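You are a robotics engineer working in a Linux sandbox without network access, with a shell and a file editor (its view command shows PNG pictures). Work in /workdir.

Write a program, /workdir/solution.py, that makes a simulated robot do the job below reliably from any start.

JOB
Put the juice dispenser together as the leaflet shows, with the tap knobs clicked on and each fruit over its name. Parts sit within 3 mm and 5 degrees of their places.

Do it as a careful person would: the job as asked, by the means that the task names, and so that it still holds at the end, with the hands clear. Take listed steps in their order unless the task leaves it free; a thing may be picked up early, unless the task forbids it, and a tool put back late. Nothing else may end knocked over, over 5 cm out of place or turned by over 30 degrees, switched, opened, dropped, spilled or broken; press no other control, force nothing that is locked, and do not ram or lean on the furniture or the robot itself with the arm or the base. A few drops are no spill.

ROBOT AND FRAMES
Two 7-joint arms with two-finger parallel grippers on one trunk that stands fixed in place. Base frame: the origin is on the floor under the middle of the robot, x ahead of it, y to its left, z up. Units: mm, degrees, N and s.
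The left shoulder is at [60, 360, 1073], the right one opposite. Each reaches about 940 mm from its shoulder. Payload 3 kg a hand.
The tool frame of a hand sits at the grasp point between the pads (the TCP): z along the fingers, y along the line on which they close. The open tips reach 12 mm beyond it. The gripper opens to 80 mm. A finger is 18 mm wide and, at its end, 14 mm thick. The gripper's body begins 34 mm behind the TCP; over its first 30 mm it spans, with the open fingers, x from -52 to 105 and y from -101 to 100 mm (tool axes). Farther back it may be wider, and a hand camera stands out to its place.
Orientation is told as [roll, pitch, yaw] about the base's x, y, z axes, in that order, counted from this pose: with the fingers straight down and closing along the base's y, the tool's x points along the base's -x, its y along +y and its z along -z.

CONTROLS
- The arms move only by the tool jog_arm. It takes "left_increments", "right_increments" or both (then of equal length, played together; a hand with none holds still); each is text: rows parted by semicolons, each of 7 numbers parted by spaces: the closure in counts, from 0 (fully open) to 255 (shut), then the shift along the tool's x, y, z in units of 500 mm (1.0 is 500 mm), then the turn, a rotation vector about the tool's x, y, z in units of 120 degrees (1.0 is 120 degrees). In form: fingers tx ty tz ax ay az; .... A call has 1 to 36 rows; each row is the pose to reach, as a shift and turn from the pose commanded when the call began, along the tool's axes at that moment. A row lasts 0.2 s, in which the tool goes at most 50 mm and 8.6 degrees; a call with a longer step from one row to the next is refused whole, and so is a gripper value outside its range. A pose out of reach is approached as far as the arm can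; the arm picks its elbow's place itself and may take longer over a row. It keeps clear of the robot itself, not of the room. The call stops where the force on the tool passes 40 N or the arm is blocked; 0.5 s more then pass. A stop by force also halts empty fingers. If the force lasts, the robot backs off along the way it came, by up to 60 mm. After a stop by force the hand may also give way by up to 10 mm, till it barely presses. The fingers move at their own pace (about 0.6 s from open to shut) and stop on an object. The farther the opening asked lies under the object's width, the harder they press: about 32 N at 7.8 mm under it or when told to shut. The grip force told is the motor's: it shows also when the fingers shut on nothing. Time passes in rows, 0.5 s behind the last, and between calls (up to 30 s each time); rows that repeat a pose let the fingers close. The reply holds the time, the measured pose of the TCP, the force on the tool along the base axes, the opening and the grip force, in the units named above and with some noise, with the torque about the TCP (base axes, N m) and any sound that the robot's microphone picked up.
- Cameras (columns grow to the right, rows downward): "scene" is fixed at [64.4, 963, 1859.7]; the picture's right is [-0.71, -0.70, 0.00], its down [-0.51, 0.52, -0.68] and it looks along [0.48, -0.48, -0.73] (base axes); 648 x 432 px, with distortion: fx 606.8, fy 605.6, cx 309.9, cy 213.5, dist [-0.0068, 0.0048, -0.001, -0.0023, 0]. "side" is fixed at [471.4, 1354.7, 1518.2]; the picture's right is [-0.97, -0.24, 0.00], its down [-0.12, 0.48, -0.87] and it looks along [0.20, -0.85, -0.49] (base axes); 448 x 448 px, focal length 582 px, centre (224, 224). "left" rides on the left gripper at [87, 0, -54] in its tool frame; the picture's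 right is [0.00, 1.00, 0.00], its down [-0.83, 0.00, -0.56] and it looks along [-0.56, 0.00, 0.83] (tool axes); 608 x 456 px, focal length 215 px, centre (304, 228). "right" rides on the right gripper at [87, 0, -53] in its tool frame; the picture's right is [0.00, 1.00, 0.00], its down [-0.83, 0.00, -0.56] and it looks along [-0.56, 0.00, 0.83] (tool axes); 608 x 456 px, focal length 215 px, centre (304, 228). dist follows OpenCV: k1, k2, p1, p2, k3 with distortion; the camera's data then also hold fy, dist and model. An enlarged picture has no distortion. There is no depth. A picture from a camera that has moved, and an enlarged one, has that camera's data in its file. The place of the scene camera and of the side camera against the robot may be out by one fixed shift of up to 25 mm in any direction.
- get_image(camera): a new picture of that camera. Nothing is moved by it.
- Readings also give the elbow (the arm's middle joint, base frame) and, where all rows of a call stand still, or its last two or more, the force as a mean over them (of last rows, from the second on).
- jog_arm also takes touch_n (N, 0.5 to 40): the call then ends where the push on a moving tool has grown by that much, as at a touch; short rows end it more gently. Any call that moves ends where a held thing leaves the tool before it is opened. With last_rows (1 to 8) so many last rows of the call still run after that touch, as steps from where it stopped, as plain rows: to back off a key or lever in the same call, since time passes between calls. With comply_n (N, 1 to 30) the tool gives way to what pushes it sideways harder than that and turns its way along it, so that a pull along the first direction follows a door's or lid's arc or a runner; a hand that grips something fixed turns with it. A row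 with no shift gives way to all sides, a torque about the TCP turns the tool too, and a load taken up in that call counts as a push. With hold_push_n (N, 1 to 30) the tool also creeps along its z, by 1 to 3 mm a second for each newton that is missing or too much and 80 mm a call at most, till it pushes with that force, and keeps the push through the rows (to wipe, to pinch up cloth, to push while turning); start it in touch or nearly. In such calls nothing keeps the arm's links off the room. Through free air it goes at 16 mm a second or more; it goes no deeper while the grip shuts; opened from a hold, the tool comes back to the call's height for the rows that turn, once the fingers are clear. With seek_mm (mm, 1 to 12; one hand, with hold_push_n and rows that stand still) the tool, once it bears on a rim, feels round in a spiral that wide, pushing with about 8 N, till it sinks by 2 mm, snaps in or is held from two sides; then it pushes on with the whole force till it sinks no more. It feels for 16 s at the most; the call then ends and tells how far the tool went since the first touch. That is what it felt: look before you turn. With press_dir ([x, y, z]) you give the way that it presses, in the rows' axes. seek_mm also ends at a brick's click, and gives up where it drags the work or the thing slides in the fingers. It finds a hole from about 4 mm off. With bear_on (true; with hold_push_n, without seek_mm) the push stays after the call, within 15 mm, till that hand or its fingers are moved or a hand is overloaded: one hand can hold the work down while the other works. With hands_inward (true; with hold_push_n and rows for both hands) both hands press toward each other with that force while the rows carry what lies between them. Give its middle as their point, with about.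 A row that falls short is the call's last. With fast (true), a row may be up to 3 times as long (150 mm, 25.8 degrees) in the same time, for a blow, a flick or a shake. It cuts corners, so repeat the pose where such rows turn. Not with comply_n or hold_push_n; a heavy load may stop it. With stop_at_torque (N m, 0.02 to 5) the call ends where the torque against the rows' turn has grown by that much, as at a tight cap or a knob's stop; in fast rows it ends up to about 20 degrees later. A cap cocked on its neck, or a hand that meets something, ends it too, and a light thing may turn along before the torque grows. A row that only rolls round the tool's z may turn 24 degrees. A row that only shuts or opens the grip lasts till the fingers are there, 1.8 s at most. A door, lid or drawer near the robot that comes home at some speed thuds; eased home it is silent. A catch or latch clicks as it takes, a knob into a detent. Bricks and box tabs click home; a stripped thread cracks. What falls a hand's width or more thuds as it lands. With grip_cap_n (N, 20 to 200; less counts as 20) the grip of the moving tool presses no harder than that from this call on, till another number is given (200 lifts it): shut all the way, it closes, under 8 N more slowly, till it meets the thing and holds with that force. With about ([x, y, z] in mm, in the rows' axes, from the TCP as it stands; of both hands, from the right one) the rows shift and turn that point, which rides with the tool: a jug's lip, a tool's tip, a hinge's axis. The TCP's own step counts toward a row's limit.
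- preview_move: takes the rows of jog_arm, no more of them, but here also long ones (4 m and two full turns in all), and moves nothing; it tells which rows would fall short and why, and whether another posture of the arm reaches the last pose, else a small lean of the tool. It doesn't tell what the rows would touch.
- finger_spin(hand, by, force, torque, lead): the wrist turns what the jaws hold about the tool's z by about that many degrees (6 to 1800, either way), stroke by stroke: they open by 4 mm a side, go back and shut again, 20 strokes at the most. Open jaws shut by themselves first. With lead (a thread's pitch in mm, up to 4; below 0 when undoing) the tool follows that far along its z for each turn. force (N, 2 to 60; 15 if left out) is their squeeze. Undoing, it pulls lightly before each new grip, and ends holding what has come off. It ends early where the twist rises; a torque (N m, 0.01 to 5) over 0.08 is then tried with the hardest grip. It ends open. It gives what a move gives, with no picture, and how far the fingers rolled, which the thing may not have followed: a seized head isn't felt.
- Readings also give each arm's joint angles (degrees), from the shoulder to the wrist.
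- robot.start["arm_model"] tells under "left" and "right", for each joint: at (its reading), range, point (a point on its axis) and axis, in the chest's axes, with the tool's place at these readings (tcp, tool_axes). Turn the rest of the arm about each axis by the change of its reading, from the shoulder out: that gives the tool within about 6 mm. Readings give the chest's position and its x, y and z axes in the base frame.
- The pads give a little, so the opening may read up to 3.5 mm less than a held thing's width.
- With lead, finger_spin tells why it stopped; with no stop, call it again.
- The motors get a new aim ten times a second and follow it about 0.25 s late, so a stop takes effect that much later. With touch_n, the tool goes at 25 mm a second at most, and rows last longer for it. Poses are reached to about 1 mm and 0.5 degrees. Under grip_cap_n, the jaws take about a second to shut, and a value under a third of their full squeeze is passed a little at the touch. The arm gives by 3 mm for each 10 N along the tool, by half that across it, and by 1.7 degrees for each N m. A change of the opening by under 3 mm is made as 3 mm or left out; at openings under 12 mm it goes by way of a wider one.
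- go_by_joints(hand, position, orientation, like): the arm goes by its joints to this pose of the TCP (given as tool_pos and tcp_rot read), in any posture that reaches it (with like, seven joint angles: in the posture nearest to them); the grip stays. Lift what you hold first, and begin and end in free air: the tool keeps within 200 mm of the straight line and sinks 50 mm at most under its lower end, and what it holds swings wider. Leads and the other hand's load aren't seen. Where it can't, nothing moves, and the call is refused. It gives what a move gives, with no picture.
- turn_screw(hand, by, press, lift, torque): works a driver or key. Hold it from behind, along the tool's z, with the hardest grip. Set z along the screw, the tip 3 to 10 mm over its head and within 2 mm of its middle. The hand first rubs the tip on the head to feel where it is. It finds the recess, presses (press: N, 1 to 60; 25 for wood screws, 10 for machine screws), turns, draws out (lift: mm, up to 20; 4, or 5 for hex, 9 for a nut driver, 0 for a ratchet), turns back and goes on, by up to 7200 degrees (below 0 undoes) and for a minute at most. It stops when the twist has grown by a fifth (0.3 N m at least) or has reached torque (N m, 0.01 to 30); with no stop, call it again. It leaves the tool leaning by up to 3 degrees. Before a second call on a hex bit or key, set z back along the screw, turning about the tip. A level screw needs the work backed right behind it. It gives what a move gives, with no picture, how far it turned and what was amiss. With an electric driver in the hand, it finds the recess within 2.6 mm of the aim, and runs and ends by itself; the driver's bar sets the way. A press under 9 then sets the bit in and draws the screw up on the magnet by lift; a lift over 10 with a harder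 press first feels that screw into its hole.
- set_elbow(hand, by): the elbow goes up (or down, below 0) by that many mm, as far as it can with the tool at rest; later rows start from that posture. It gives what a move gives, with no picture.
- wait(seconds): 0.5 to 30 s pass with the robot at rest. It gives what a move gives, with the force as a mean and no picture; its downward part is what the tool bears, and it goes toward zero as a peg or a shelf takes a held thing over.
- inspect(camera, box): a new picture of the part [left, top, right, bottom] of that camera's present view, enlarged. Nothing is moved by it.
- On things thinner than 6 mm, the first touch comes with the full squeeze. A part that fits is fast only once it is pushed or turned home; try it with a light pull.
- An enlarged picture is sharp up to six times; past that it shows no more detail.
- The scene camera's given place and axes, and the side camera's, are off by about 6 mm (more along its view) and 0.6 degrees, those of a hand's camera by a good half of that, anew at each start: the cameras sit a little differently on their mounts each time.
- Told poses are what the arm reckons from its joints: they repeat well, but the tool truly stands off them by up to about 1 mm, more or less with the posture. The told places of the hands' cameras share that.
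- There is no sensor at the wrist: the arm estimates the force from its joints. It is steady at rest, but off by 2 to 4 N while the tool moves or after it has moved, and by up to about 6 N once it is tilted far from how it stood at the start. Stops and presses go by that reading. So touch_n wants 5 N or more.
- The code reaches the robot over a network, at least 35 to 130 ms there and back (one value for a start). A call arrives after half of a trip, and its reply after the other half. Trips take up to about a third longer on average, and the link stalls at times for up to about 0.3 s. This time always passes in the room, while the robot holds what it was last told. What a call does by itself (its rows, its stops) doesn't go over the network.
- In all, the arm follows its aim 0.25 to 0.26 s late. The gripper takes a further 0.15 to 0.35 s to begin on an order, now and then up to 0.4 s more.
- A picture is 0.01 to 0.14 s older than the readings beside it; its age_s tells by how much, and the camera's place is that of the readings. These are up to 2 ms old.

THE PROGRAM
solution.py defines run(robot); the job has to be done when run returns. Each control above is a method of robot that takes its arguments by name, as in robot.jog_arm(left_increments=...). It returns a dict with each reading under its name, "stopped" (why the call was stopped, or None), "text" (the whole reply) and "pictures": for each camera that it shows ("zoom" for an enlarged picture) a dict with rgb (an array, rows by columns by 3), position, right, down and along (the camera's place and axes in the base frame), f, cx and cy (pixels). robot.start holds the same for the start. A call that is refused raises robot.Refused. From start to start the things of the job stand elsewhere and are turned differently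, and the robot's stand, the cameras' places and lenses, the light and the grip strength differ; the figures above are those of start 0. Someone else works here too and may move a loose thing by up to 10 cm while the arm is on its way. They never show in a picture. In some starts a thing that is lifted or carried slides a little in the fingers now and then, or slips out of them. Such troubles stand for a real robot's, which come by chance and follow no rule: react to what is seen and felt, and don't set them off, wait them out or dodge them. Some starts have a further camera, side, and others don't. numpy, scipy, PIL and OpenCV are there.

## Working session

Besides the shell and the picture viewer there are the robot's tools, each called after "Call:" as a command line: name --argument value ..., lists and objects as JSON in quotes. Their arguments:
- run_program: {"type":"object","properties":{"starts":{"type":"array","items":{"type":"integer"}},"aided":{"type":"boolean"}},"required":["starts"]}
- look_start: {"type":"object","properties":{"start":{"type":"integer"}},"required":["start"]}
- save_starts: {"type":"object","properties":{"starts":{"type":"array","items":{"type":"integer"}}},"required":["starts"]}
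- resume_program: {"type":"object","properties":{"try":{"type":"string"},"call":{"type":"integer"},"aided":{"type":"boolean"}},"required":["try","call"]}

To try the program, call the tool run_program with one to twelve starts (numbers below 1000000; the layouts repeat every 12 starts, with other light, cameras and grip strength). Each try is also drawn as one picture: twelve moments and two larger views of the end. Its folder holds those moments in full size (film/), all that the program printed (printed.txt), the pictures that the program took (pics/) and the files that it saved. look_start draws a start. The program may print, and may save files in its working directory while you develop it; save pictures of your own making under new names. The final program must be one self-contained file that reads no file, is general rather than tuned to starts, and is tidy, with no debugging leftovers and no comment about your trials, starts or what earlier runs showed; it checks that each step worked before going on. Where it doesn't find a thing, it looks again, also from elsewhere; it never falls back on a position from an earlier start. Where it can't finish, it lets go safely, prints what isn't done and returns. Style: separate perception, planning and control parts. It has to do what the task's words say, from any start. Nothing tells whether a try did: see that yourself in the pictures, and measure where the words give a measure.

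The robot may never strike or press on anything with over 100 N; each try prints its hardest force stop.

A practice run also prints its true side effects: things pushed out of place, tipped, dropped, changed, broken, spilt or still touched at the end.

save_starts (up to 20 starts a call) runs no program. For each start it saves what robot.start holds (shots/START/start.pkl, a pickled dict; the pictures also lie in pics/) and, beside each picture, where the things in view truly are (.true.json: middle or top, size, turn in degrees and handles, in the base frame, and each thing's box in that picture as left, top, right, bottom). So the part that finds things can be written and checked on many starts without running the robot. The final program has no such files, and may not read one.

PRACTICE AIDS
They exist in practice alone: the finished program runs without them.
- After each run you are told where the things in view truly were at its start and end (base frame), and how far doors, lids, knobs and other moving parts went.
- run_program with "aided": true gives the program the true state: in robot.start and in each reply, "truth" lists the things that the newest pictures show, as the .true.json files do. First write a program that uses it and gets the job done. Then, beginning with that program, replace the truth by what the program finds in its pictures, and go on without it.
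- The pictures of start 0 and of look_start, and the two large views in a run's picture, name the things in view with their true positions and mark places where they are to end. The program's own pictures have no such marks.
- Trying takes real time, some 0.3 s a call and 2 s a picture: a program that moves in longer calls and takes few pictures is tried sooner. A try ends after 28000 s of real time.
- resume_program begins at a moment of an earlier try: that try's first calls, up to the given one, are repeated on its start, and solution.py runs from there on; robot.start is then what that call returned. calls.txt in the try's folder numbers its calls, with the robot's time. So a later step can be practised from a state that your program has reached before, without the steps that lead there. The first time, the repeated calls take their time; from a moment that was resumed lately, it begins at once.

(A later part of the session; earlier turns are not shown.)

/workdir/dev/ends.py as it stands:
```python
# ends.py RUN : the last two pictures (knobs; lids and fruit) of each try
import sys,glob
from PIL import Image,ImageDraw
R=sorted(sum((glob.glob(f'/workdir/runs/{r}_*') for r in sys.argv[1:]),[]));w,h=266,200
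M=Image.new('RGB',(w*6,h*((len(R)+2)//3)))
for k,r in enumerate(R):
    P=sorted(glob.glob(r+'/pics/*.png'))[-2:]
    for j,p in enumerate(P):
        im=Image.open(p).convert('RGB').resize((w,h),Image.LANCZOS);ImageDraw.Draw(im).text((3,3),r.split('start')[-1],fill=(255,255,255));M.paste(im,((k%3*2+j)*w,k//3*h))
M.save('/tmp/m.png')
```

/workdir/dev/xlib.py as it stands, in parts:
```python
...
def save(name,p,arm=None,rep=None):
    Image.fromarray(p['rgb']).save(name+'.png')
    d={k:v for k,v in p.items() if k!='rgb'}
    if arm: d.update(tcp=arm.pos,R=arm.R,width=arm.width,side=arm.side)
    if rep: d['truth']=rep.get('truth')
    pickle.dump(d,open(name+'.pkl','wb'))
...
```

Call:
run_program --starts '[60,61,62,63,64,65,66,67,68,69,70,71]'

```text
start 60: the program ran to its end; ended at 1171 s after 697 calls; force stops 0; side effects: none; picture: runs/033_start60/film.png
truly, at the start (base frame, mm): drip pan middle [611.0, 303.0, 751.0], turned -87.0 degrees; drip grid middle [597.0, 378.0, 754.0], turned -91.0 degrees; bowl seal middle [592.0, 452.0, 746.0], turned -98.0 degrees; paddle bearing middle [696.0, 595.0, 748.0], turned -63.0 degrees; dispenser bowl middle [826.0, 340.0, 802.0], turned -90.0 degrees; stirring paddle middle [705.0, 504.0, 790.0], turned -95.0 degrees; bowl lid middle [843.0, 516.0, 756.0], turned -74.0 degrees; tap piston middle [713.0, 405.0, 769.0], turned -90.0 degrees; mango topper middle [757.0, -205.0, 787.0], turned -90.0 degrees; drip pan middle [625.0, -101.0, 751.0], turned -108.0 degrees; drip grid middle [635.0, -200.0, 754.0], turned -76.0 degrees; bowl seal middle [645.0, -277.0, 746.0], turned -91.0 degrees; paddle bearing middle [640.0, -384.0, 748.0], turned -67.0 degrees; dispenser bowl middle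 [826.0, -140.0, 802.0], turned -90.0 degrees; stirring paddle middle [728.0, -308.0, 790.0], turned -94.0 degrees; bowl lid middle [852.0, -312.0, 756.0], turned -90.0 degrees
truly, at the end (base frame, mm): drip pan middle [660.0, 171.0, 757.0], turned -90.0 degrees; drip grid middle [660.0, 172.0, 764.0], turned -90.0 degrees; bowl seal middle [775.0, 172.0, 876.0], turned -113.0 degrees; paddle bearing middle [775.0, 172.0, 928.0], turned -79.0 degrees; dispenser bowl middle [750.0, 172.0, 932.0], turned -90.0 degrees; stirring paddle middle [775.0, 172.0, 939.0], turned -90.0 degrees; bowl lid middle [775.0, 171.0, 1004.0], turned -105.0 degrees; tap piston middle [680.0, 172.0, 909.0], turned -90.0 degrees; mango topper middle [775.0, 171.0, 1032.0], turned -74.0 degrees; drip pan middle [660.0, 27.0, 757.0], turned -90.0 degrees; drip grid middle [661.0, 27.0, 764.0], turned -90.0 degrees; bowl seal middle [775.0, 28.0, 877.0], turned -93.0 degrees; dispenser bowl middle [751.0, 27.0, 932.0], turned -90.0 degrees; stirring paddle middle [775.0, 28.0, 939.0], turned -90.0 degrees; bowl lid middle [774.0, 27.0, 1004.0], turned -60.0 degrees; tap piston middle [680.0, 28.0, 909.0], turned -106.0 degrees

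start 61: the program ran to its end; ended at 1172 s after 675 calls; force stops 0; side effects: none; picture: runs/033_start61/film.png
truly, at the start (base frame, mm): drip pan middle [635.0, 198.0, 751.0], turned -77.0 degrees; drip grid middle [619.0, 294.0, 754.0], turned -95.0 degrees; bowl seal middle [594.0, 380.0, 746.0], turned -91.0 degrees; paddle bearing middle [666.0, 347.0, 748.0], turned -111.0 degrees; dispenser bowl middle [826.0, 240.0, 802.0], turned -90.0 degrees; stirring paddle middle [729.0, 399.0, 790.0], turned -85.0 degrees; bowl lid middle [855.0, 408.0, 756.0], turned -88.0 degrees; tap piston middle [713.0, 305.0, 769.0], turned -90.0 degrees; mango topper middle [757.0, -305.0, 787.0], turned -90.0 degrees; drip pan middle [626.0, -193.0, 751.0], turned -113.0 degrees; drip grid middle [634.0, -292.0, 754.0], turned -78.0 degrees; bowl seal middle [652.0, -393.0, 746.0], turned -106.0 degrees; paddle bearing middle [594.0, -412.0, 748.0], turned -89.0 degrees; dispenser bowl middle [826.0, -240.0, 802.0], turned -90.0 degrees; stirring paddle middle [783.0, -390.0, 790.0], turned -70.0 degrees; bowl lid middle [927.0, -396.0, 756.0], turned -86.0 degrees
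truly, at the end (base frame, mm): drip pan middle [660.0, 72.0, 757.0], turned -90.0 degrees; drip grid middle [661.0, 72.0, 764.0], turned -90.0 degrees; bowl seal middle [775.0, 72.0, 876.0], turned -90.0 degrees; paddle bearing middle [775.0, 72.0, 928.0], turned -110.0 degrees; dispenser bowl middle [750.0, 72.0, 932.0], turned -89.0 degrees; stirring paddle middle [775.0, 72.0, 939.0], turned -90.0 degrees; bowl lid middle [775.0, 73.0, 1004.0], turned -104.0 degrees; tap piston middle [679.0, 71.0, 908.0], turned -90.0 degrees; mango topper middle [774.0, 73.0, 1032.0], turned -60.0 degrees; drip pan middle [660.0, -73.0, 757.0], turned -90.0 degrees; drip grid middle [660.0, -72.0, 764.0], turned -90.0 degrees; bowl seal middle [775.0, -72.0, 876.0], turned -109.0 degrees; dispenser bowl middle [750.0, -72.0, 932.0], turned -89.0 degrees; stirring paddle middle [775.0, -72.0, 939.0], turned 0.0 degrees; bowl lid middle [774.0, -71.0, 1004.0], turned -71.0 degrees; tap piston middle [680.0, -72.0, 909.0], turned -91.0 degrees

start 62: the program ran to its end; ended at 1161 s after 668 calls; force stops 0; side effects: none; picture: runs/033_start62/film.png
truly, at the start (base frame, mm): drip pan middle [626.0, 209.0, 751.0], turned -59.0 degrees; drip grid middle [606.0, 297.0, 754.0], turned -89.0 degrees; bowl seal middle [592.0, 389.0, 746.0], turned -78.0 degrees; paddle bearing middle [658.0, 463.0, 748.0], turned -78.0 degrees; dispenser bowl middle [826.0, 240.0, 802.0], turned -90.0 degrees; stirring paddle middle [702.0, 396.0, 790.0], turned -93.0 degrees; bowl lid middle [848.0, 424.0, 756.0], turned -101.0 degrees; tap piston middle [713.0, 305.0, 769.0], turned -90.0 degrees; mango topper middle [757.0, -305.0, 787.0], turned -90.0 degrees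; drip pan middle [630.0, -202.0, 751.0], turned -92.0 degrees; drip grid middle [629.0, -284.0, 754.0], turned -74.0 degrees; bowl seal middle [638.0, -380.0, 746.0], turned -99.0 degrees; paddle bearing middle [571.0, -360.0, 748.0], turned -121.0 degrees; dispenser bowl middle [826.0, -240.0, 802.0], turned -90.0 degrees; stirring paddle middle [733.0, -419.0, 790.0], turned -99.0 degrees; bowl lid middle [891.0, -397.0, 756.0], turned -103.0 degrees
truly, at the end (base frame, mm): drip pan middle [661.0, 71.0, 757.0], turned -90.0 degrees; drip grid middle [661.0, 71.0, 764.0], turned -90.0 degrees; bowl seal middle [775.0, 72.0, 877.0], turned -110.0 degrees; paddle bearing middle [775.0, 71.0, 928.0], turned -78.0 degrees; dispenser bowl middle [750.0, 71.0, 932.0], turned -90.0 degrees; stirring paddle middle [775.0, 71.0, 939.0], turned -90.0 degrees; bowl lid middle [774.0, 71.0, 1004.0], turned -117.0 degrees; tap piston middle [680.0, 71.0, 909.0], turned -91.0 degrees; mango topper middle [774.0, 71.0, 1032.0], turned -60.0 degrees; drip pan middle [659.0, -72.0, 757.0], turned -90.0 degrees; drip grid middle [660.0, -72.0, 764.0], turned -90.0 degrees; bowl seal middle [775.0, -72.0, 876.0], turned -100.0 degrees; paddle bearing middle [775.0, -72.0, 928.0], turned -122.0 degrees; dispenser bowl middle [751.0, -72.0, 932.0], turned -91.0 degrees; stirring paddle middle [775.0, -72.0, 939.0], turned -90.0 degrees; bowl lid middle [774.0, -73.0, 1004.0], turned -88.0 degrees

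start 63: the program ran to its end; ended at 1184 s after 685 calls; force stops 0; side effects: none; picture: runs/033_start63/film.png
truly, at the start (base frame, mm): drip pan middle [603.0, 318.0, 751.0], turned -83.0 degrees; drip grid middle [628.0, 399.0, 754.0], turned -88.0 degrees; bowl seal middle [600.0, 489.0, 746.0], turned -95.0 degrees; paddle bearing middle [612.0, 595.0, 748.0], turned -61.0 degrees; dispenser bowl middle [826.0, 340.0, 802.0], turned -90.0 degrees; stirring paddle middle [705.0, 519.0, 790.0], turned -84.0 degrees; bowl lid middle [842.0, 521.0, 756.0], turned -93.0 degrees; tap piston middle [713.0, 405.0, 769.0], turned -90.0 degrees; mango topper middle [757.0, -205.0, 787.0], turned -90.0 degrees; drip pan middle [623.0, -100.0, 751.0], turned -80.0 degrees; drip grid middle [613.0, -207.0, 754.0], turned -83.0 degrees; bowl seal middle [600.0, -290.0, 746.0], turned -81.0 degrees; paddle bearing middle [637.0, -372.0, 748.0], turned -126.0 degrees; dispenser bowl middle [826.0, -140.0, 802.0], turned -90.0 degrees; stirring paddle middle [704.0, -290.0, 790.0], turned -93.0 degrees; bowl lid middle [861.0, -317.0, 756.0], turned -105.0 degrees
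truly, at the end (base frame, mm): drip pan middle [659.0, 171.0, 757.0], turned -90.0 degrees; drip grid middle [660.0, 172.0, 764.0], turned -90.0 degrees; bowl seal middle [775.0, 172.0, 876.0], turned -95.0 degrees; paddle bearing middle [775.0, 171.0, 928.0], turned -62.0 degrees; dispenser bowl middle [751.0, 172.0, 932.0], turned -90.0 degrees; stirring paddle middle [775.0, 172.0, 939.0], turned -90.0 degrees; bowl lid middle [774.0, 172.0, 1004.0], turned -124.0 degrees; tap piston middle [680.0, 172.0, 908.0], turned -92.0 degrees; mango topper middle [774.0, 172.0, 1032.0], turned -75.0 degrees; drip pan middle [660.0, 28.0, 757.0], turned -90.0 degrees; drip grid middle [661.0, 27.0, 764.0], turned -90.0 degrees; bowl seal middle [775.0, 28.0, 876.0], turned -11.0 degrees; paddle bearing middle [775.0, 28.0, 928.0], turned -118.0 degrees; dispenser bowl middle [751.0, 28.0, 932.0], turned -89.0 degrees; stirring paddle middle [775.0, 28.0, 939.0], turned -90.0 degrees; bowl lid middle [774.0, 27.0, 1004.0], turned -75.0 degrees
drip grid: it is no longer where it was

start 64: the program ran to its end; ended at 1205 s after 694 calls; force stops 0; side effects: none; picture: runs/033_start64/film.png
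truly, at the start (base frame, mm): drip pan middle [610.0, 217.0, 751.0], turned -109.0 degrees; drip grid middle [637.0, 303.0, 754.0], turned -96.0 degrees; bowl seal middle [615.0, 380.0, 746.0], turned -89.0 degrees; paddle bearing middle [744.0, 506.0, 748.0], turned -95.0 degrees; dispenser bowl middle [826.0, 240.0, 802.0], turned -90.0 degrees; stirring paddle middle [705.0, 438.0, 790.0], turned -85.0 degrees; bowl lid middle [854.0, 397.0, 756.0], turned -92.0 degrees; tap piston middle [713.0, 305.0, 769.0], turned -90.0 degrees; mango topper middle [757.0, -305.0, 787.0], turned -90.0 degrees; drip pan middle [611.0, -213.0, 751.0], turned -82.0 degrees; drip grid middle [626.0, -310.0, 754.0], turned -92.0 degrees; bowl seal middle [611.0, -397.0, 746.0], turned -84.0 degrees; paddle bearing middle [598.0, -473.0, 748.0], turned -119.0 degrees; dispenser bowl middle [826.0, -240.0, 802.0], turned -90.0 degrees; stirring paddle middle [709.0, -398.0, 790.0], turned -86.0 degrees; bowl lid middle [850.0, -422.0, 756.0], turned -76.0 degrees
truly, at the end (base frame, mm): drip pan middle [659.0, 71.0, 757.0], turned -90.0 degrees; drip grid middle [660.0, 72.0, 764.0], turned -89.0 degrees; bowl seal middle [775.0, 71.0, 876.0], turned -89.0 degrees; paddle bearing middle [775.0, 71.0, 928.0], turned -33.0 degrees; dispenser bowl middle [751.0, 72.0, 932.0], turned -89.0 degrees; stirring paddle middle [775.0, 71.0, 939.0], turned -90.0 degrees; bowl lid middle [775.0, 71.0, 1004.0], turned -107.0 degrees; tap piston middle [680.0, 71.0, 909.0], turned -90.0 degrees; mango topper middle [775.0, 71.0, 1032.0], turned -60.0 degrees; drip pan middle [660.0, -72.0, 757.0], turned -90.0 degrees; drip grid middle [660.0, -72.0, 764.0], turned -90.0 degrees; bowl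 seal middle [775.0, -72.0, 876.0], turned -53.0 degrees; paddle bearing middle [775.0, -72.0, 928.0], turned -104.0 degrees; dispenser bowl middle [751.0, -73.0, 932.0], turned -90.0 degrees; stirring paddle middle [775.0, -72.0, 939.0], turned -90.0 degrees; bowl lid middle [774.0, -72.0, 1004.0], turned -61.0 degrees

start 65: the program ran to its end; ended at 1183 s after 704 calls; force stops 0; side effects: none; picture: runs/033_start65/film.png
truly, at the start (base frame, mm): drip pan middle [633.0, 312.0, 751.0], turned -90.0 degrees; drip grid middle [611.0, 388.0, 754.0], turned -86.0 degrees; bowl seal middle [603.0, 481.0, 746.0], turned -67.0 degrees; paddle bearing middle [598.0, 568.0, 748.0], turned -98.0 degrees; dispenser bowl middle [826.0, 340.0, 802.0], turned -90.0 degrees; stirring paddle middle [711.0, 511.0, 790.0], turned -80.0 degrees; bowl lid middle [841.0, 517.0, 756.0], turned -91.0 degrees; tap piston middle [713.0, 405.0, 769.0], turned -90.0 degrees; mango topper middle [757.0, -205.0, 787.0], turned -90.0 degrees; drip pan middle [601.0, -96.0, 751.0], turned -83.0 degrees; drip grid middle [622.0, -187.0, 754.0], turned -111.0 degrees; bowl seal middle [589.0, -267.0, 746.0], turned -87.0 degrees; paddle bearing middle [610.0, -324.0, 748.0], turned -77.0 degrees; dispenser bowl middle [826.0, -140.0, 802.0], turned -90.0 degrees; stirring paddle middle [716.0, -315.0, 790.0], turned -68.0 degrees; bowl lid middle [894.0, -328.0, 756.0], turned -76.0 degrees
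truly, at the end (base frame, mm): drip pan middle [661.0, 171.0, 757.0], turned -90.0 degrees; drip grid middle [660.0, 172.0, 764.0], turned -90.0 degrees; bowl seal middle [775.0, 171.0, 876.0], turned -67.0 degrees; paddle bearing middle [775.0, 171.0, 928.0], turned -117.0 degrees; dispenser bowl middle [751.0, 172.0, 932.0], turned -90.0 degrees; stirring paddle middle [775.0, 171.0, 939.0], turned -90.0 degrees; bowl lid middle [774.0, 171.0, 1004.0], turned -99.0 degrees; tap piston middle [679.0, 172.0, 909.0], turned -90.0 degrees; mango topper middle [774.0, 171.0, 1032.0], turned -75.0 degrees; drip pan middle [660.0, 27.0, 757.0], turned -90.0 degrees; drip grid middle [660.0, 27.0, 764.0], turned -91.0 degrees; bowl seal middle [775.0, 27.0, 876.0], turned -11.0 degrees; paddle bearing middle [775.0, 28.0, 928.0], turned -73.0 degrees; dispenser bowl middle [750.0, 28.0, 932.0], turned -91.0 degrees; stirring paddle middle [775.0, 28.0, 939.0], turned 0.0 degrees; bowl lid middle [774.0, 27.0, 1004.0], turned -47.0 degrees
lid: it slipped out of the fingers
Not done: a mango no longer shows in its place.
Not done: a lime no longer shows in its place.

start 66: the program ran to its end; ended at 1178 s after 680 calls; force stops 1, the hardest at 40 N; side effects: none; picture: runs/033_start66/film.png
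truly, at the start (base frame, mm): drip pan middle [612.0, 320.0, 751.0], turned -89.0 degrees; drip grid middle [626.0, 403.0, 754.0], turned -73.0 degrees; bowl seal middle [593.0, 502.0, 746.0], turned -87.0 degrees; paddle bearing middle [688.0, 558.0, 748.0], turned -112.0 degrees; dispenser bowl middle [826.0, 340.0, 802.0], turned -90.0 degrees; stirring paddle middle [716.0, 492.0, 790.0], turned -91.0 degrees; bowl lid middle [881.0, 494.0, 756.0], turned -73.0 degrees; tap piston middle [713.0, 405.0, 769.0], turned -90.0 degrees; mango topper middle [757.0, -205.0, 787.0], turned -90.0 degrees; drip pan middle [612.0, -103.0, 751.0], turned -109.0 degrees; drip grid middle [640.0, -188.0, 754.0], turned -94.0 degrees; bowl seal middle [607.0, -275.0, 746.0], turned -70.0 degrees; paddle bearing middle [655.0, -405.0, 748.0], turned -100.0 degrees; dispenser bowl middle [826.0, -140.0, 802.0], turned -90.0 degrees; stirring paddle middle [732.0, -318.0, 790.0], turned -80.0 degrees; bowl lid middle [911.0, -326.0, 756.0], turned -118.0 degrees
truly, at the end (base frame, mm): drip pan middle [659.0, 171.0, 757.0], turned -90.0 degrees; drip grid middle [660.0, 171.0, 764.0], turned -90.0 degrees; bowl seal middle [775.0, 172.0, 876.0], turned -101.0 degrees; paddle bearing middle [775.0, 171.0, 928.0], turned -118.0 degrees; dispenser bowl middle [750.0, 172.0, 932.0], turned -89.0 degrees; stirring paddle middle [775.0, 171.0, 939.0], turned -90.0 degrees; bowl lid middle [774.0, 171.0, 1004.0], turned -103.0 degrees; tap piston middle [679.0, 171.0, 908.0], turned -89.0 degrees; mango topper middle [774.0, 171.0, 1032.0], turned -75.0 degrees; drip pan middle [659.0, 27.0, 757.0], turned -90.0 degrees; drip grid middle [660.0, 28.0, 764.0], turned -90.0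 degrees; bowl seal middle [775.0, 28.0, 876.0], turned -54.0 degrees; dispenser bowl middle [751.0, 28.0, 932.0], turned -90.0 degrees; stirring paddle middle [776.0, 28.0, 939.0], turned -90.0 degrees; bowl lid middle [774.0, 27.0, 1004.0], turned -89.0 degrees; tap piston middle [680.0, 28.0, 909.0], turned -106.0 degrees

start 67: the program ran to its end; ended at 1099 s after 670 calls; force stops 0; side effects: none; picture: runs/033_start67/film.png
truly, at the start (base frame, mm): drip pan middle [619.0, 396.0, 751.0], turned -88.0 degrees; drip grid middle [634.0, 470.0, 754.0], turned -89.0 degrees; bowl seal middle [617.0, 546.0, 746.0], turned -107.0 degrees; paddle bearing middle [741.0, 707.0, 748.0], turned -123.0 degrees; dispenser bowl middle [826.0, 440.0, 802.0], turned -90.0 degrees; stirring paddle middle [712.0, 614.0, 790.0], turned -104.0 degrees; bowl lid middle [901.0, 613.0, 756.0], turned -94.0 degrees; tap piston middle [713.0, 505.0, 769.0], turned -90.0 degrees; mango topper middle [757.0, -105.0, 787.0], turned -90.0 degrees; drip pan middle [633.0, -9.0, 751.0], turned -90.0 degrees; drip grid middle [625.0, -81.0, 754.0], turned -88.0 degrees; bowl seal middle [611.0, -184.0, 746.0], turned -88.0 degrees; paddle bearing middle [598.0, -253.0, 748.0], turned -58.0 degrees; dispenser bowl middle [826.0, -40.0, 802.0], turned -90.0 degrees; stirring paddle middle [709.0, -203.0, 790.0], turned -72.0 degrees; bowl lid middle [877.0, -210.0, 756.0], turned -58.0 degrees
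truly, at the end (base frame, mm): drip pan middle [660.0, 271.0, 757.0], turned -90.0 degrees; drip grid middle [661.0, 271.0, 764.0], turned -90.0 degrees; bowl seal middle [775.0, 272.0, 876.0], turned -107.0 degrees; paddle bearing middle [775.0, 272.0, 928.0], turned -138.0 degrees; dispenser bowl middle [751.0, 272.0, 932.0], turned -89.0 degrees; stirring paddle middle [775.0, 272.0, 939.0], turned -90.0 degrees; bowl lid middle [775.0, 272.0, 1004.0], turned -110.0 degrees; tap piston middle [681.0, 271.0, 908.0], turned -89.0 degrees; mango topper middle [775.0, 272.0, 1032.0], turned -60.0 degrees; drip pan middle [659.0, 127.0, 757.0], turned -90.0 degrees; drip grid middle [660.0, 127.0, 764.0], turned -90.0 degrees; bowl seal middle [776.0, 128.0, 876.0], turned -61.0 degrees; paddle bearing middle [775.0, 127.0, 928.0], turned -3.0 degrees; dispenser bowl middle [751.0, 128.0, 932.0], turned -91.0 degrees; stirring paddle middle [775.0, 127.0, 939.0], turned 0.0 degrees; bowl lid middle [774.0, 127.0, 1004.0], turned -43.0 degrees

start 68: the program ran to its end; ended at 1241 s after 718 calls; force stops 0; side effects: none; picture: runs/033_start68/film.png
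truly, at the start (base frame, mm): drip pan middle [616.0, 305.0, 751.0], turned -106.0 degrees; drip grid middle [631.0, 385.0, 754.0], turned -92.0 degrees; bowl seal middle [599.0, 498.0, 746.0], turned -99.0 degrees; paddle bearing middle [613.0, 597.0, 748.0], turned -65.0 degrees; dispenser bowl middle [826.0, 340.0, 802.0], turned -90.0 degrees; stirring paddle middle [707.0, 508.0, 790.0], turned -84.0 degrees; bowl lid middle [906.0, 523.0, 756.0], turned -102.0 degrees; tap piston middle [713.0, 405.0, 769.0], turned -90.0 degrees; mango topper middle [757.0, -205.0, 787.0], turned -90.0 degrees; drip pan middle [632.0, -112.0, 751.0], turned -111.0 degrees; drip grid middle [613.0, -205.0, 754.0], turned -103.0 degrees; bowl seal middle [610.0, -296.0, 746.0], turned -100.0 degrees; paddle bearing middle [714.0, -408.0, 748.0], turned -124.0 degrees; dispenser bowl middle [826.0, -140.0, 802.0], turned -90.0 degrees; stirring paddle middle [717.0, -320.0, 790.0], turned -78.0 degrees; bowl lid middle [894.0, -303.0, 756.0], turned -75.0 degrees
truly, at the end (base frame, mm): drip pan middle [661.0, 171.0, 757.0], turned -90.0 degrees; drip grid middle [661.0, 172.0, 764.0], turned -90.0 degrees; bowl seal middle [775.0, 171.0, 876.0], turned -118.0 degrees; paddle bearing middle [775.0, 172.0, 928.0], turned -73.0 degrees; dispenser bowl middle [751.0, 171.0, 932.0], turned -90.0 degrees; stirring paddle middle [776.0, 172.0, 939.0], turned -90.0 degrees; bowl lid middle [775.0, 171.0, 1004.0], turned -132.0 degrees; tap piston middle [680.0, 171.0, 909.0], turned -89.0 degrees; mango topper middle [775.0, 171.0, 1032.0], turned -74.0 degrees; drip pan middle [660.0, 27.0, 757.0], turned -90.0 degrees; drip grid middle [660.0, 27.0, 764.0], turned -90.0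 degrees; bowl seal middle [775.0, 27.0, 876.0], turned -81.0 degrees; paddle bearing middle [775.0, 28.0, 928.0], turned -107.0 degrees; dispenser bowl middle [751.0, 27.0, 932.0], turned -90.0 degrees; stirring paddle middle [775.0, 27.0, 939.0], turned -90.0 degrees; bowl lid middle [774.0, 27.0, 1004.0], turned -45.0 degrees

start 69: the program ran to its end; ended at 1195 s after 696 calls; force stops 0; side effects: none; picture: runs/033_start69/film.png
truly, at the start (base frame, mm): drip pan middle [634.0, 304.0, 751.0], turned -92.0 degrees; drip grid middle [599.0, 394.0, 754.0], turned -77.0 degrees; bowl seal middle [602.0, 496.0, 746.0], turned -84.0 degrees; paddle bearing middle [708.0, 591.0, 748.0], turned -105.0 degrees; dispenser bowl middle [826.0, 340.0, 802.0], turned -90.0 degrees; stirring paddle middle [700.0, 491.0, 790.0], turned -95.0 degrees; bowl lid middle [862.0, 544.0, 756.0], turned -97.0 degrees; tap piston middle [713.0, 405.0, 769.0], turned -90.0 degrees; mango topper middle [757.0, -205.0, 787.0], turned -90.0 degrees; drip pan middle [616.0, -127.0, 751.0], turned -84.0 degrees; drip grid middle [626.0, -212.0, 754.0], turned -83.0 degrees; bowl seal middle [606.0, -286.0, 746.0], turned -85.0 degrees; paddle bearing middle [734.0, -395.0, 748.0], turned -91.0 degrees; dispenser bowl middle [826.0, -140.0, 802.0], turned -90.0 degrees; stirring paddle middle [754.0, -295.0, 790.0], turned -83.0 degrees; bowl lid middle [888.0, -318.0, 756.0], turned -88.0 degrees
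truly, at the end (base frame, mm): drip pan middle [660.0, 171.0, 757.0], turned -90.0 degrees; drip grid middle [661.0, 172.0, 764.0], turned -90.0 degrees; bowl seal middle [775.0, 172.0, 876.0], turned -114.0 degrees; paddle bearing middle [775.0, 171.0, 928.0], turned -104.0 degrees; dispenser bowl middle [751.0, 172.0, 932.0], turned -89.0 degrees; stirring paddle middle [775.0, 172.0, 939.0], turned -90.0 degrees; bowl lid middle [775.0, 171.0, 1004.0], turned -127.0 degrees; tap piston middle [681.0, 171.0, 908.0], turned -90.0 degrees; mango topper middle [776.0, 171.0, 1032.0], turned -75.0 degrees; drip pan middle [660.0, 28.0, 757.0], turned -90.0 degrees; drip grid middle [661.0, 27.0, 764.0], turned -90.0 degrees; bowl seal middle [775.0, 28.0, 876.0], turned 19.0 degrees; paddle bearing middle [775.0, 28.0, 928.0], turned -75.0 degrees; dispenser bowl middle [751.0, 28.0, 932.0], turned -90.0 degrees; stirring paddle middle [776.0, 28.0, 939.0], turned -90.0 degrees; bowl lid middle [776.0, 28.0, 1004.0], turned -58.0 degrees

start 70: the program ran to its end; ended at 1153 s after 687 calls; force stops 0; side effects: none; picture: runs/033_start70/film.png
truly, at the start (base frame, mm): drip pan middle [635.0, 192.0, 751.0], turned -93.0 degrees; drip grid middle [631.0, 269.0, 754.0], turned -88.0 degrees; bowl seal middle [611.0, 355.0, 746.0], turned -92.0 degrees; paddle bearing middle [574.0, 436.0, 748.0], turned -58.0 degrees; dispenser bowl middle [826.0, 240.0, 802.0], turned -90.0 degrees; stirring paddle middle [704.0, 432.0, 790.0], turned -85.0 degrees; bowl lid middle [873.0, 412.0, 756.0], turned -101.0 degrees; tap piston middle [713.0, 305.0, 769.0], turned -90.0 degrees; mango topper middle [757.0, -305.0, 787.0], turned -90.0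 degrees; drip pan middle [633.0, -229.0, 751.0], turned -90.0 degrees; drip grid middle [637.0, -312.0, 754.0], turned -90.0 degrees; bowl seal middle [597.0, -392.0, 746.0], turned -84.0 degrees; paddle bearing middle [674.0, -366.0, 748.0], turned -121.0 degrees; dispenser bowl middle [826.0, -240.0, 802.0], turned -90.0 degrees; stirring paddle middle [714.0, -442.0, 790.0], turned -84.0 degrees; bowl lid middle [844.0, -431.0, 756.0], turned -94.0 degrees
truly, at the end (base frame, mm): drip pan middle [659.0, 71.0, 757.0], turned -90.0 degrees; drip grid middle [660.0, 72.0, 764.0], turned -90.0 degrees; bowl seal middle [775.0, 71.0, 876.0], turned -91.0 degrees; paddle bearing middle [775.0, 71.0, 928.0], turned -73.0 degrees; dispenser bowl middle [750.0, 71.0, 932.0], turned -90.0 degrees; stirring paddle middle [775.0, 71.0, 939.0], turned -90.0 degrees; bowl lid middle [774.0, 70.0, 1004.0], turned -116.0 degrees; tap piston middle [680.0, 71.0, 909.0], turned -91.0 degrees; mango topper middle [773.0, 70.0, 1032.0], turned -60.0 degrees; drip pan middle [659.0, -73.0, 757.0], turned -90.0 degrees; drip grid middle [659.0, -73.0, 764.0], turned -90.0 degrees; bowl seal middle [775.0, -72.0, 876.0], turned -86.0 degrees; paddle bearing middle [775.0, -72.0, 928.0], turned -154.0 degrees; dispenser bowl middle [750.0, -72.0, 932.0], turned -90.0 degrees; stirring paddle middle [775.0, -72.0, 939.0], turned 0.0 degrees; bowl lid middle [774.0, -72.0, 1004.0], turned -63.0 degrees
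Not done: a lime no longer shows in its place.

start 71: the program ran to its end; ended at 73 s after 40 calls; force stops 0; side effects: none; picture: runs/033_start71/film.png
truly, at the start (base frame, mm): drip pan middle [599.0, 293.0, 751.0], turned -86.0 degrees; drip grid middle [599.0, 405.0, 754.0], turned -99.0 degrees; bowl seal middle [622.0, 486.0, 746.0], turned -72.0 degrees; paddle bearing middle [613.0, 544.0, 748.0], turned -99.0 degrees; dispenser bowl middle [826.0, 340.0, 802.0], turned -90.0 degrees; stirring paddle middle [721.0, 531.0, 790.0], turned -64.0 degrees; bowl lid middle [851.0, 531.0, 756.0], turned -92.0 degrees; tap piston middle [713.0, 405.0, 769.0], turned -90.0 degrees; mango topper middle [757.0, -205.0, 787.0], turned -90.0 degrees; drip pan middle [638.0, -90.0, 751.0], turned -91.0 degrees; drip grid middle [632.0, -187.0, 754.0], turned -105.0 degrees; bowl seal middle [593.0, -280.0, 746.0], turned -86.0 degrees; paddle bearing middle [688.0, -246.0, 748.0], turned -101.0 degrees; dispenser bowl middle [826.0, -140.0, 802.0], turned -90.0 degrees; stirring paddle middle [722.0, -325.0, 790.0], turned -106.0 degrees; bowl lid middle [855.0, -322.0, 756.0], turned -90.0 degrees
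truly, at the end (base frame, mm): drip pan middle [599.0, 293.0, 751.0], turned -86.0 degrees; drip grid middle [599.0, 405.0, 754.0], turned -99.0 degrees; bowl seal middle [622.0, 486.0, 746.0], turned -72.0 degrees; paddle bearing middle [613.0, 544.0, 748.0], turned -99.0 degrees; dispenser bowl middle [826.0, 340.0, 802.0], turned -90.0 degrees; stirring paddle middle [721.0, 531.0, 790.0], turned -64.0 degrees; bowl lid middle [851.0, 531.0, 756.0], turned -92.0 degrees; tap piston middle [713.0, 405.0, 769.0], turned -90.0 degrees; mango topper middle [757.0, -205.0, 787.0], turned -90.0 degrees; drip pan middle [638.0, -90.0, 751.0], turned -91.0 degrees; drip grid middle [632.0, -187.0, 754.0], turned -105.0 degrees; bowl seal middle [593.0, -280.0, 746.0], turned -86.0 degrees; paddle bearing middle [688.0, -246.0, 748.0], turned -101.0 degrees; dispenser bowl middle [826.0, -140.0, 802.0], turned -90.0 degrees; stirring paddle middle [722.0, -325.0, 790.0], turned -106.0 degrees; bowl lid middle [855.0, -322.0, 756.0], turned -90.0 degrees
Stopped: the right camera does not show the base clearly.
Not done: drip pan, drip pan, drip grid, drip grid, seal, seal, bearing, bearing, bowl, bowl, paddle, paddle, piston, piston, knob, knob, lid, lid, mango, lime
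```

```bash
cd /workdir && python3 dev/ends.py 033 && cp /tmp/m.png /tmp/ends.png && ls runs/033_start71/pics | tr '\n' ' ' && python3 - <<'E'
import glob
from PIL import Image,ImageDraw
P=sorted(glob.glob('runs/033_start71/pics/*.png'))[1:11]
w,h=320,260
M=Image.new('RGB',(w*5,h*2))
for k,p in enumerate(P):
    im=Image.open(p).convert('RGB');im.thumbnail((w,h));ImageDraw.Draw(im).text((3,3),p.split('/')[-1],fill=(255,0,0));M.paste(im,(k%5*w,k//5*h))
M.save('/tmp/m.png')
E
cat dev/src/30_edges.py
```

```text
000_left.json 000_left.png 000_right.json 000_right.png 000_scene.json 000_scene.png 000_side.json 000_side.png 003_left.json 003_left.png 006_zoom.json 006_zoom.png 007_zoom.json 007_zoom.png 008_zoom.json 008_zoom.png 011_zoom.json 011_zoom.png 013_zoom.json 013_zoom.png 017_zoom.json 017_zoom.png 018_zoom.json 018_zoom.png 019_zoom.json 019_zoom.png 022_zoom.json 022_zoom.png 025_zoom.json 025_zoom.png 027_zoom.json 027_zoom.png 028_zoom.json 028_zoom.png 030_zoom.json 030_zoom.png 032_zoom.json 032_zoom.png 036_zoom.json 036_zoom.png 040_zoom.json 040_zoom.png 041_zoom.json 041_zoom.png 042_zoom.json 042_zoom.png 046_zoom.json 046_zoom.png 049_zoom.json 049_zoom.png # ======================================================================================
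# Perception: pictures and edges
# ======================================================================================

COLOURS = dict(
    dark=[((-0.12, 0.12), (-0.25, 0.1), (0, 0.75)), ((-0.15, 0.3), (-0.3, 0.7), (0, 0.42))],
    black=[((-0.2, 0.4), (-0.3, 0.8), (0, 0.45))],
    white=[((-0.2, 0.14), (-0.25, 0.28), (0.6, 9))],
    clear=[((-9, 9), (-9, 9), (0, 9))],
    steel=[((-0.2, 0.4), (-0.25, 0.32), (0.2, 9))],
    brown=[((0.19, 0.45), (0.1, 0.7), (0.25, 1.1))],
    blue=[((-9, -0.12), (-9, -0.1), (0, 9))],
    red=[((0.55, 9), (-0.3, 0.7), (0, 9))],
    green=[((-9, -0.18), (0.55, 9), (0, 9))],
    orange=[((0.15, 0.65), (0.78, 9), (0.55, 9))])
VIVID, PALE = ("blue", "red", "green", "orange"), ("white", "clear", "steel")


@dataclass
class Camera:
    """What is known of a hand's camera: its pose in the tool frame and how it shows grey."""

    mount: np.ndarray = field(default_factory=NOMINAL_MOUNT.copy)
    grey: np.ndarray = field(default_factory=lambda: np.array([180.0, 170.0, 158.0]))


class View:
    """A picture with its camera's pose (x right, y down, z along the view) and the hand in it."""

    def __init__(self, picture, camera, tool_position, opening):
        axes = Rotation.from_matrix(np.transpose([picture[key] for key in ("right", "down", "along")]))
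        self.tool = make_pose(tool_position, axes.as_matrix() @ NOMINAL_MOUNT[:3, :3].T)
        self.camera, self.opening = camera, round(opening)
        self.focal, self.centre = picture["f"], np.array([picture["cx"], picture["cy"]]) - 0.5
        self.rgb = cv2.GaussianBlur(np.asarray(picture["rgb"], np.float32), (0, 0), 0.8)
        self.size = np.array(self.rgb.shape[1::-1])

    @property
    def pose(self):
        return self.tool @ self.camera.mount

    @property
    def eye(self):
        return self.pose[:3, 3]

    def scale(self, point):
        """Pixels per millimetre at a point."""
        return self.focal / max(to_local(self.pose, point)[2], 60.0)

    def project(self, points):
        local = to_local(self.pose, points)
        return self.centre + self.focal * local[..., :2] / np.maximum(local[..., 2:], 1.0)

    def rays(self, pixels):
        flat = (np.asarray(pixels, float) - self.centre) / self.focal
        return unit(np.concatenate([flat, np.ones_like(flat[..., :1])], -1) @ self.pose[:3, :3].T)

    def on_level(self, pixels, height):
        rays = self.rays(pixels)
        return self.eye + rays * (height - self.eye[2]) / np.minimum(rays[..., 2:], -1e-3)

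    def covers(self, pixels, margin=0):
        return np.all((pixels >= margin) & (pixels <= self.size - 1 - margin), axis=-1)

    def hidden(self, points, blockers):
        """Which points lie behind the hand itself or one of the (shape, pose) blockers."""
        hidden = jaws_shape(self.opening).hides(to_local(self.tool, points), self.camera.mount[:3, 3], 0.8)
        for shape, pose in blockers:
            hidden |= shape.hides(to_local(pose, points), to_local(pose, self.eye), -0.3)
        return hidden

    @cached_property
    def grain(self):
        """Cosine and sine of twice the edge direction at each pixel, fading out where it is flat."""
        gx, gy = (cv2.Sobel(self.rgb, cv2.CV_32F, *order, scale=1 / 8) for order in ((1, 0), (0, 1)))
        xx, xy, yy = (cv2.GaussianBlur((a * b).sum(2), (0, 0), 1.0) for a, b in ((gx, gx), (gx, gy), (gy, gy)))
        return np.dstack([xx - yy, 2 * xy]) / (xx + yy + 60)[..., None]

    @cached_property
    def tints(self):
        """Log red/green, log green/blue and brightness at each pixel, against the camera's grey."""
        logs = np.log((self.rgb + 4) / self.camera.grey)
        return np.dstack([-np.diff(logs), self.rgb.max(2) / self.camera.grey.max()]).astype(np.float32)

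    def mask(self, colour):
        ranges = [cv2.inRange(self.tints, *np.transpose(limits).astype(float)) for limits in COLOURS[colour]]
        return np.any(ranges, axis=0).astype(np.float32)


def zoom_box(points):
    """The box in a hand camera's picture that takes in these points of the camera's frame."""
    size = np.array([608.0, 456.0])
    pixels = np.clip(size / 2 + 215 * points[:, :2] / np.maximum(points[:, 2:], 1), 0, size)
    half = size / 2 * np.clip(1.06 * (np.ptp(pixels, axis=0) / size).max(), 1 / 6, 1)
    middle = np.clip((pixels.min(0) + pixels.max(0)) / 2, half, size - half)
    return [int(round(x)) for x in (*(middle - half), *(middle + half))]


def sample(image, pixels, border=cv2.BORDER_CONSTANT):
    """Values of an image at a two-dimensional array of pixels."""
    pixels = np.asarray(pixels, np.float32)
    return cv2.remap(image, pixels[..., 0], pixels[..., 1], cv2.INTER_LINEAR, borderMode=border)


class Outline:
    """The edges of a posed shape that a view should show, and where they turn up in it."""

    GAP = 4.0

    def __init__(self, view, shape, pose, blockers=()):
        self.view = view
        self.scale = view.scale(to_world(pose, shape.middle))
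        rows = shape.outline(to_local(pose, view.eye), self.GAP / self.scale)
        points = to_world(pose, rows[:, :3])
        keep = view.covers(view.project(points), 3) & (to_local(view.pose, points)[:, 2] > 15)
        if shape is not PADS:
            keep[keep] = ~view.hidden(points[keep], blockers)
        self.points, self.outer = points[keep], rows[keep, 6] > 0
        self.shown = self.outer.sum() / max(rows[:, 6].sum(), 1)
        self.pixels = view.project(self.points)
        along = unit(view.project(self.points + 0.05 * rows[keep, 3:6] @ pose[:3, :3].T) - self.pixels)
        self.normals = along[:, ::-1] * [1, -1]
        self.grain = np.c_[self.normals ** 2 @ [1, -1], 2 * self.normals.prod(1)]

    def jacobian(self, frame):
        """How many pixels each edge moves along its normal for a step of nudged() in the frame."""
        local = to_local(self.view.pose, self.points)
        inward = -(self.normals * local[:, :2]).sum(1) / local[:, 2]
        slopes = np.c_[self.normals, inward] * self.view.focal / local[:, 2:]
        slopes = slopes @ self.view.pose[:3, :3].T @ frame[:3, :3]
        return np.hstack([slopes, np.cross(to_local(frame, self.points), slopes)])

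    def match(self, reach):
        """Offset of the likeliest edge within reach pixels of each sample, and a weight for it."""
        if not len(self.points):
            return np.zeros(0), np.zeros(0)
        across = np.arange(-reach - 2, reach + 3)
        colours = sample(self.view.rgb, self.pixels[:, None] + across[:, None] * self.normals[:, None],
                         cv2.BORDER_REPLICATE)
        strength = np.linalg.norm(colours[:, 2:] - colours[:, :-2], axis=2) / 2
        steps = across[2:-2]
        before, here, after = strength[:, :-2], strength[:, 1:-1], strength[:, 2:]
        merit = np.sqrt(here) * (here >= before) * (here >= after) * np.exp(-(steps / reach) ** 2)
        pick = (np.arange(len(merit)), merit.argmax(1))
        bend = np.minimum(before[pick] - 2 * here[pick] + after[pick], -1e-3)
        offsets = steps[pick[1]] + np.clip((before[pick] - after[pick]) / (2 * bend), -0.5, 0.5)
        return offsets, np.clip((here[pick] - 2.5) / 6, 0, 1) * (merit[pick] > 0)

    def hits(self):
        """Which samples lie on a like-directed edge of the picture."""
        if not len(self.points):
            return np.zeros(0, bool)
        slack = max(1.5, 0.5 * self.scale)
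        offsets, weights = self.match(int(slack) + 2)
        grain = unit(sample(self.view.grain, [self.pixels + offsets[:, None] * self.normals])[0])
        return (np.abs(offsets) < slack) & (weights > 0.1) & ((grain * self.grain).sum(1) > 0.7)

    def support(self):
        """The share of the silhouette that the picture bears out."""
        return self.hits()[self.outer].mean() if self.outer.sum() >= 6 else 0.0


def scan(view, shape, guess, reaches, blockers=(), frame=None):
    """Try poses within reach along and about a frame's axes; give the one best met by like-directed edges."""
    outline = Outline(view, shape, guess, blockers)
    if not len(outline.points):
        return guess
    frame = make_pose(to_world(guess, shape.middle)) if frame is None else frame
    ticks = np.linspace(-1, 1, (65, 31, 17)[np.count_nonzero(reaches) - 1])
    steps = lattice(*(ticks * reach if reach else [0] for reach in np.r_[reaches[:3], np.radians(reaches[3:])]))
    some = slice(None, None, len(outline.points) // 200 + 1)
    points = to_local(frame, outline.points[some]) @ Rotation.from_rotvec(-steps[:, 3:]).as_matrix()
    pixels = view.project(to_world(frame, points + steps[:, None, :3]))
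    grain = cv2.GaussianBlur(view.grain, (0, 0), max(1.4 * max(reaches[:3]) * outline.scale / len(ticks), 1.0))
    merit = (sample(grain, pixels) * outline.grain[some]).sum((1, 2))
    return nudged(guess, steps[merit.argmax()], frame)


def fit(views, shape, guess, spread, reach, blockers=(), frame=None):
    """Draw a pose onto the edges that lie within reach mm of its outline.

    spread gives how far it may plausibly shift along and turn about the frame's three axes.
    """
    frame = make_pose(to_world(guess, shape.middle)) if frame is None else frame
    firmness = 1 / np.maximum(np.r_[spread[:3], np.radians(spread[3:])], 1e-6) ** 2
    pose = guess
    for share in (1, 1, 0.6, 0.4, 0.25, 0):
        matrix, vector = np.diag(firmness), -firmness * difference(pose, guess, frame)
        for view in views:
            outline = Outline(view, shape, pose, blockers)
            pixels = int(max(share * reach, 0.5) * outline.scale) + 2
            offsets, weights = outline.match(pixels)
            weights = weights / (1 + (3 * offsets / pixels) ** 2) / max(1.0, 0.5 * outline.scale) ** 2
            jacobian = outline.jacobian(frame)
            matrix += jacobian.T @ (weights[:, None] * jacobian)
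            vector += jacobian.T @ (weights * offsets)
        pose = nudged(pose, np.linalg.solve(matrix, vector), frame)
    return pose
```

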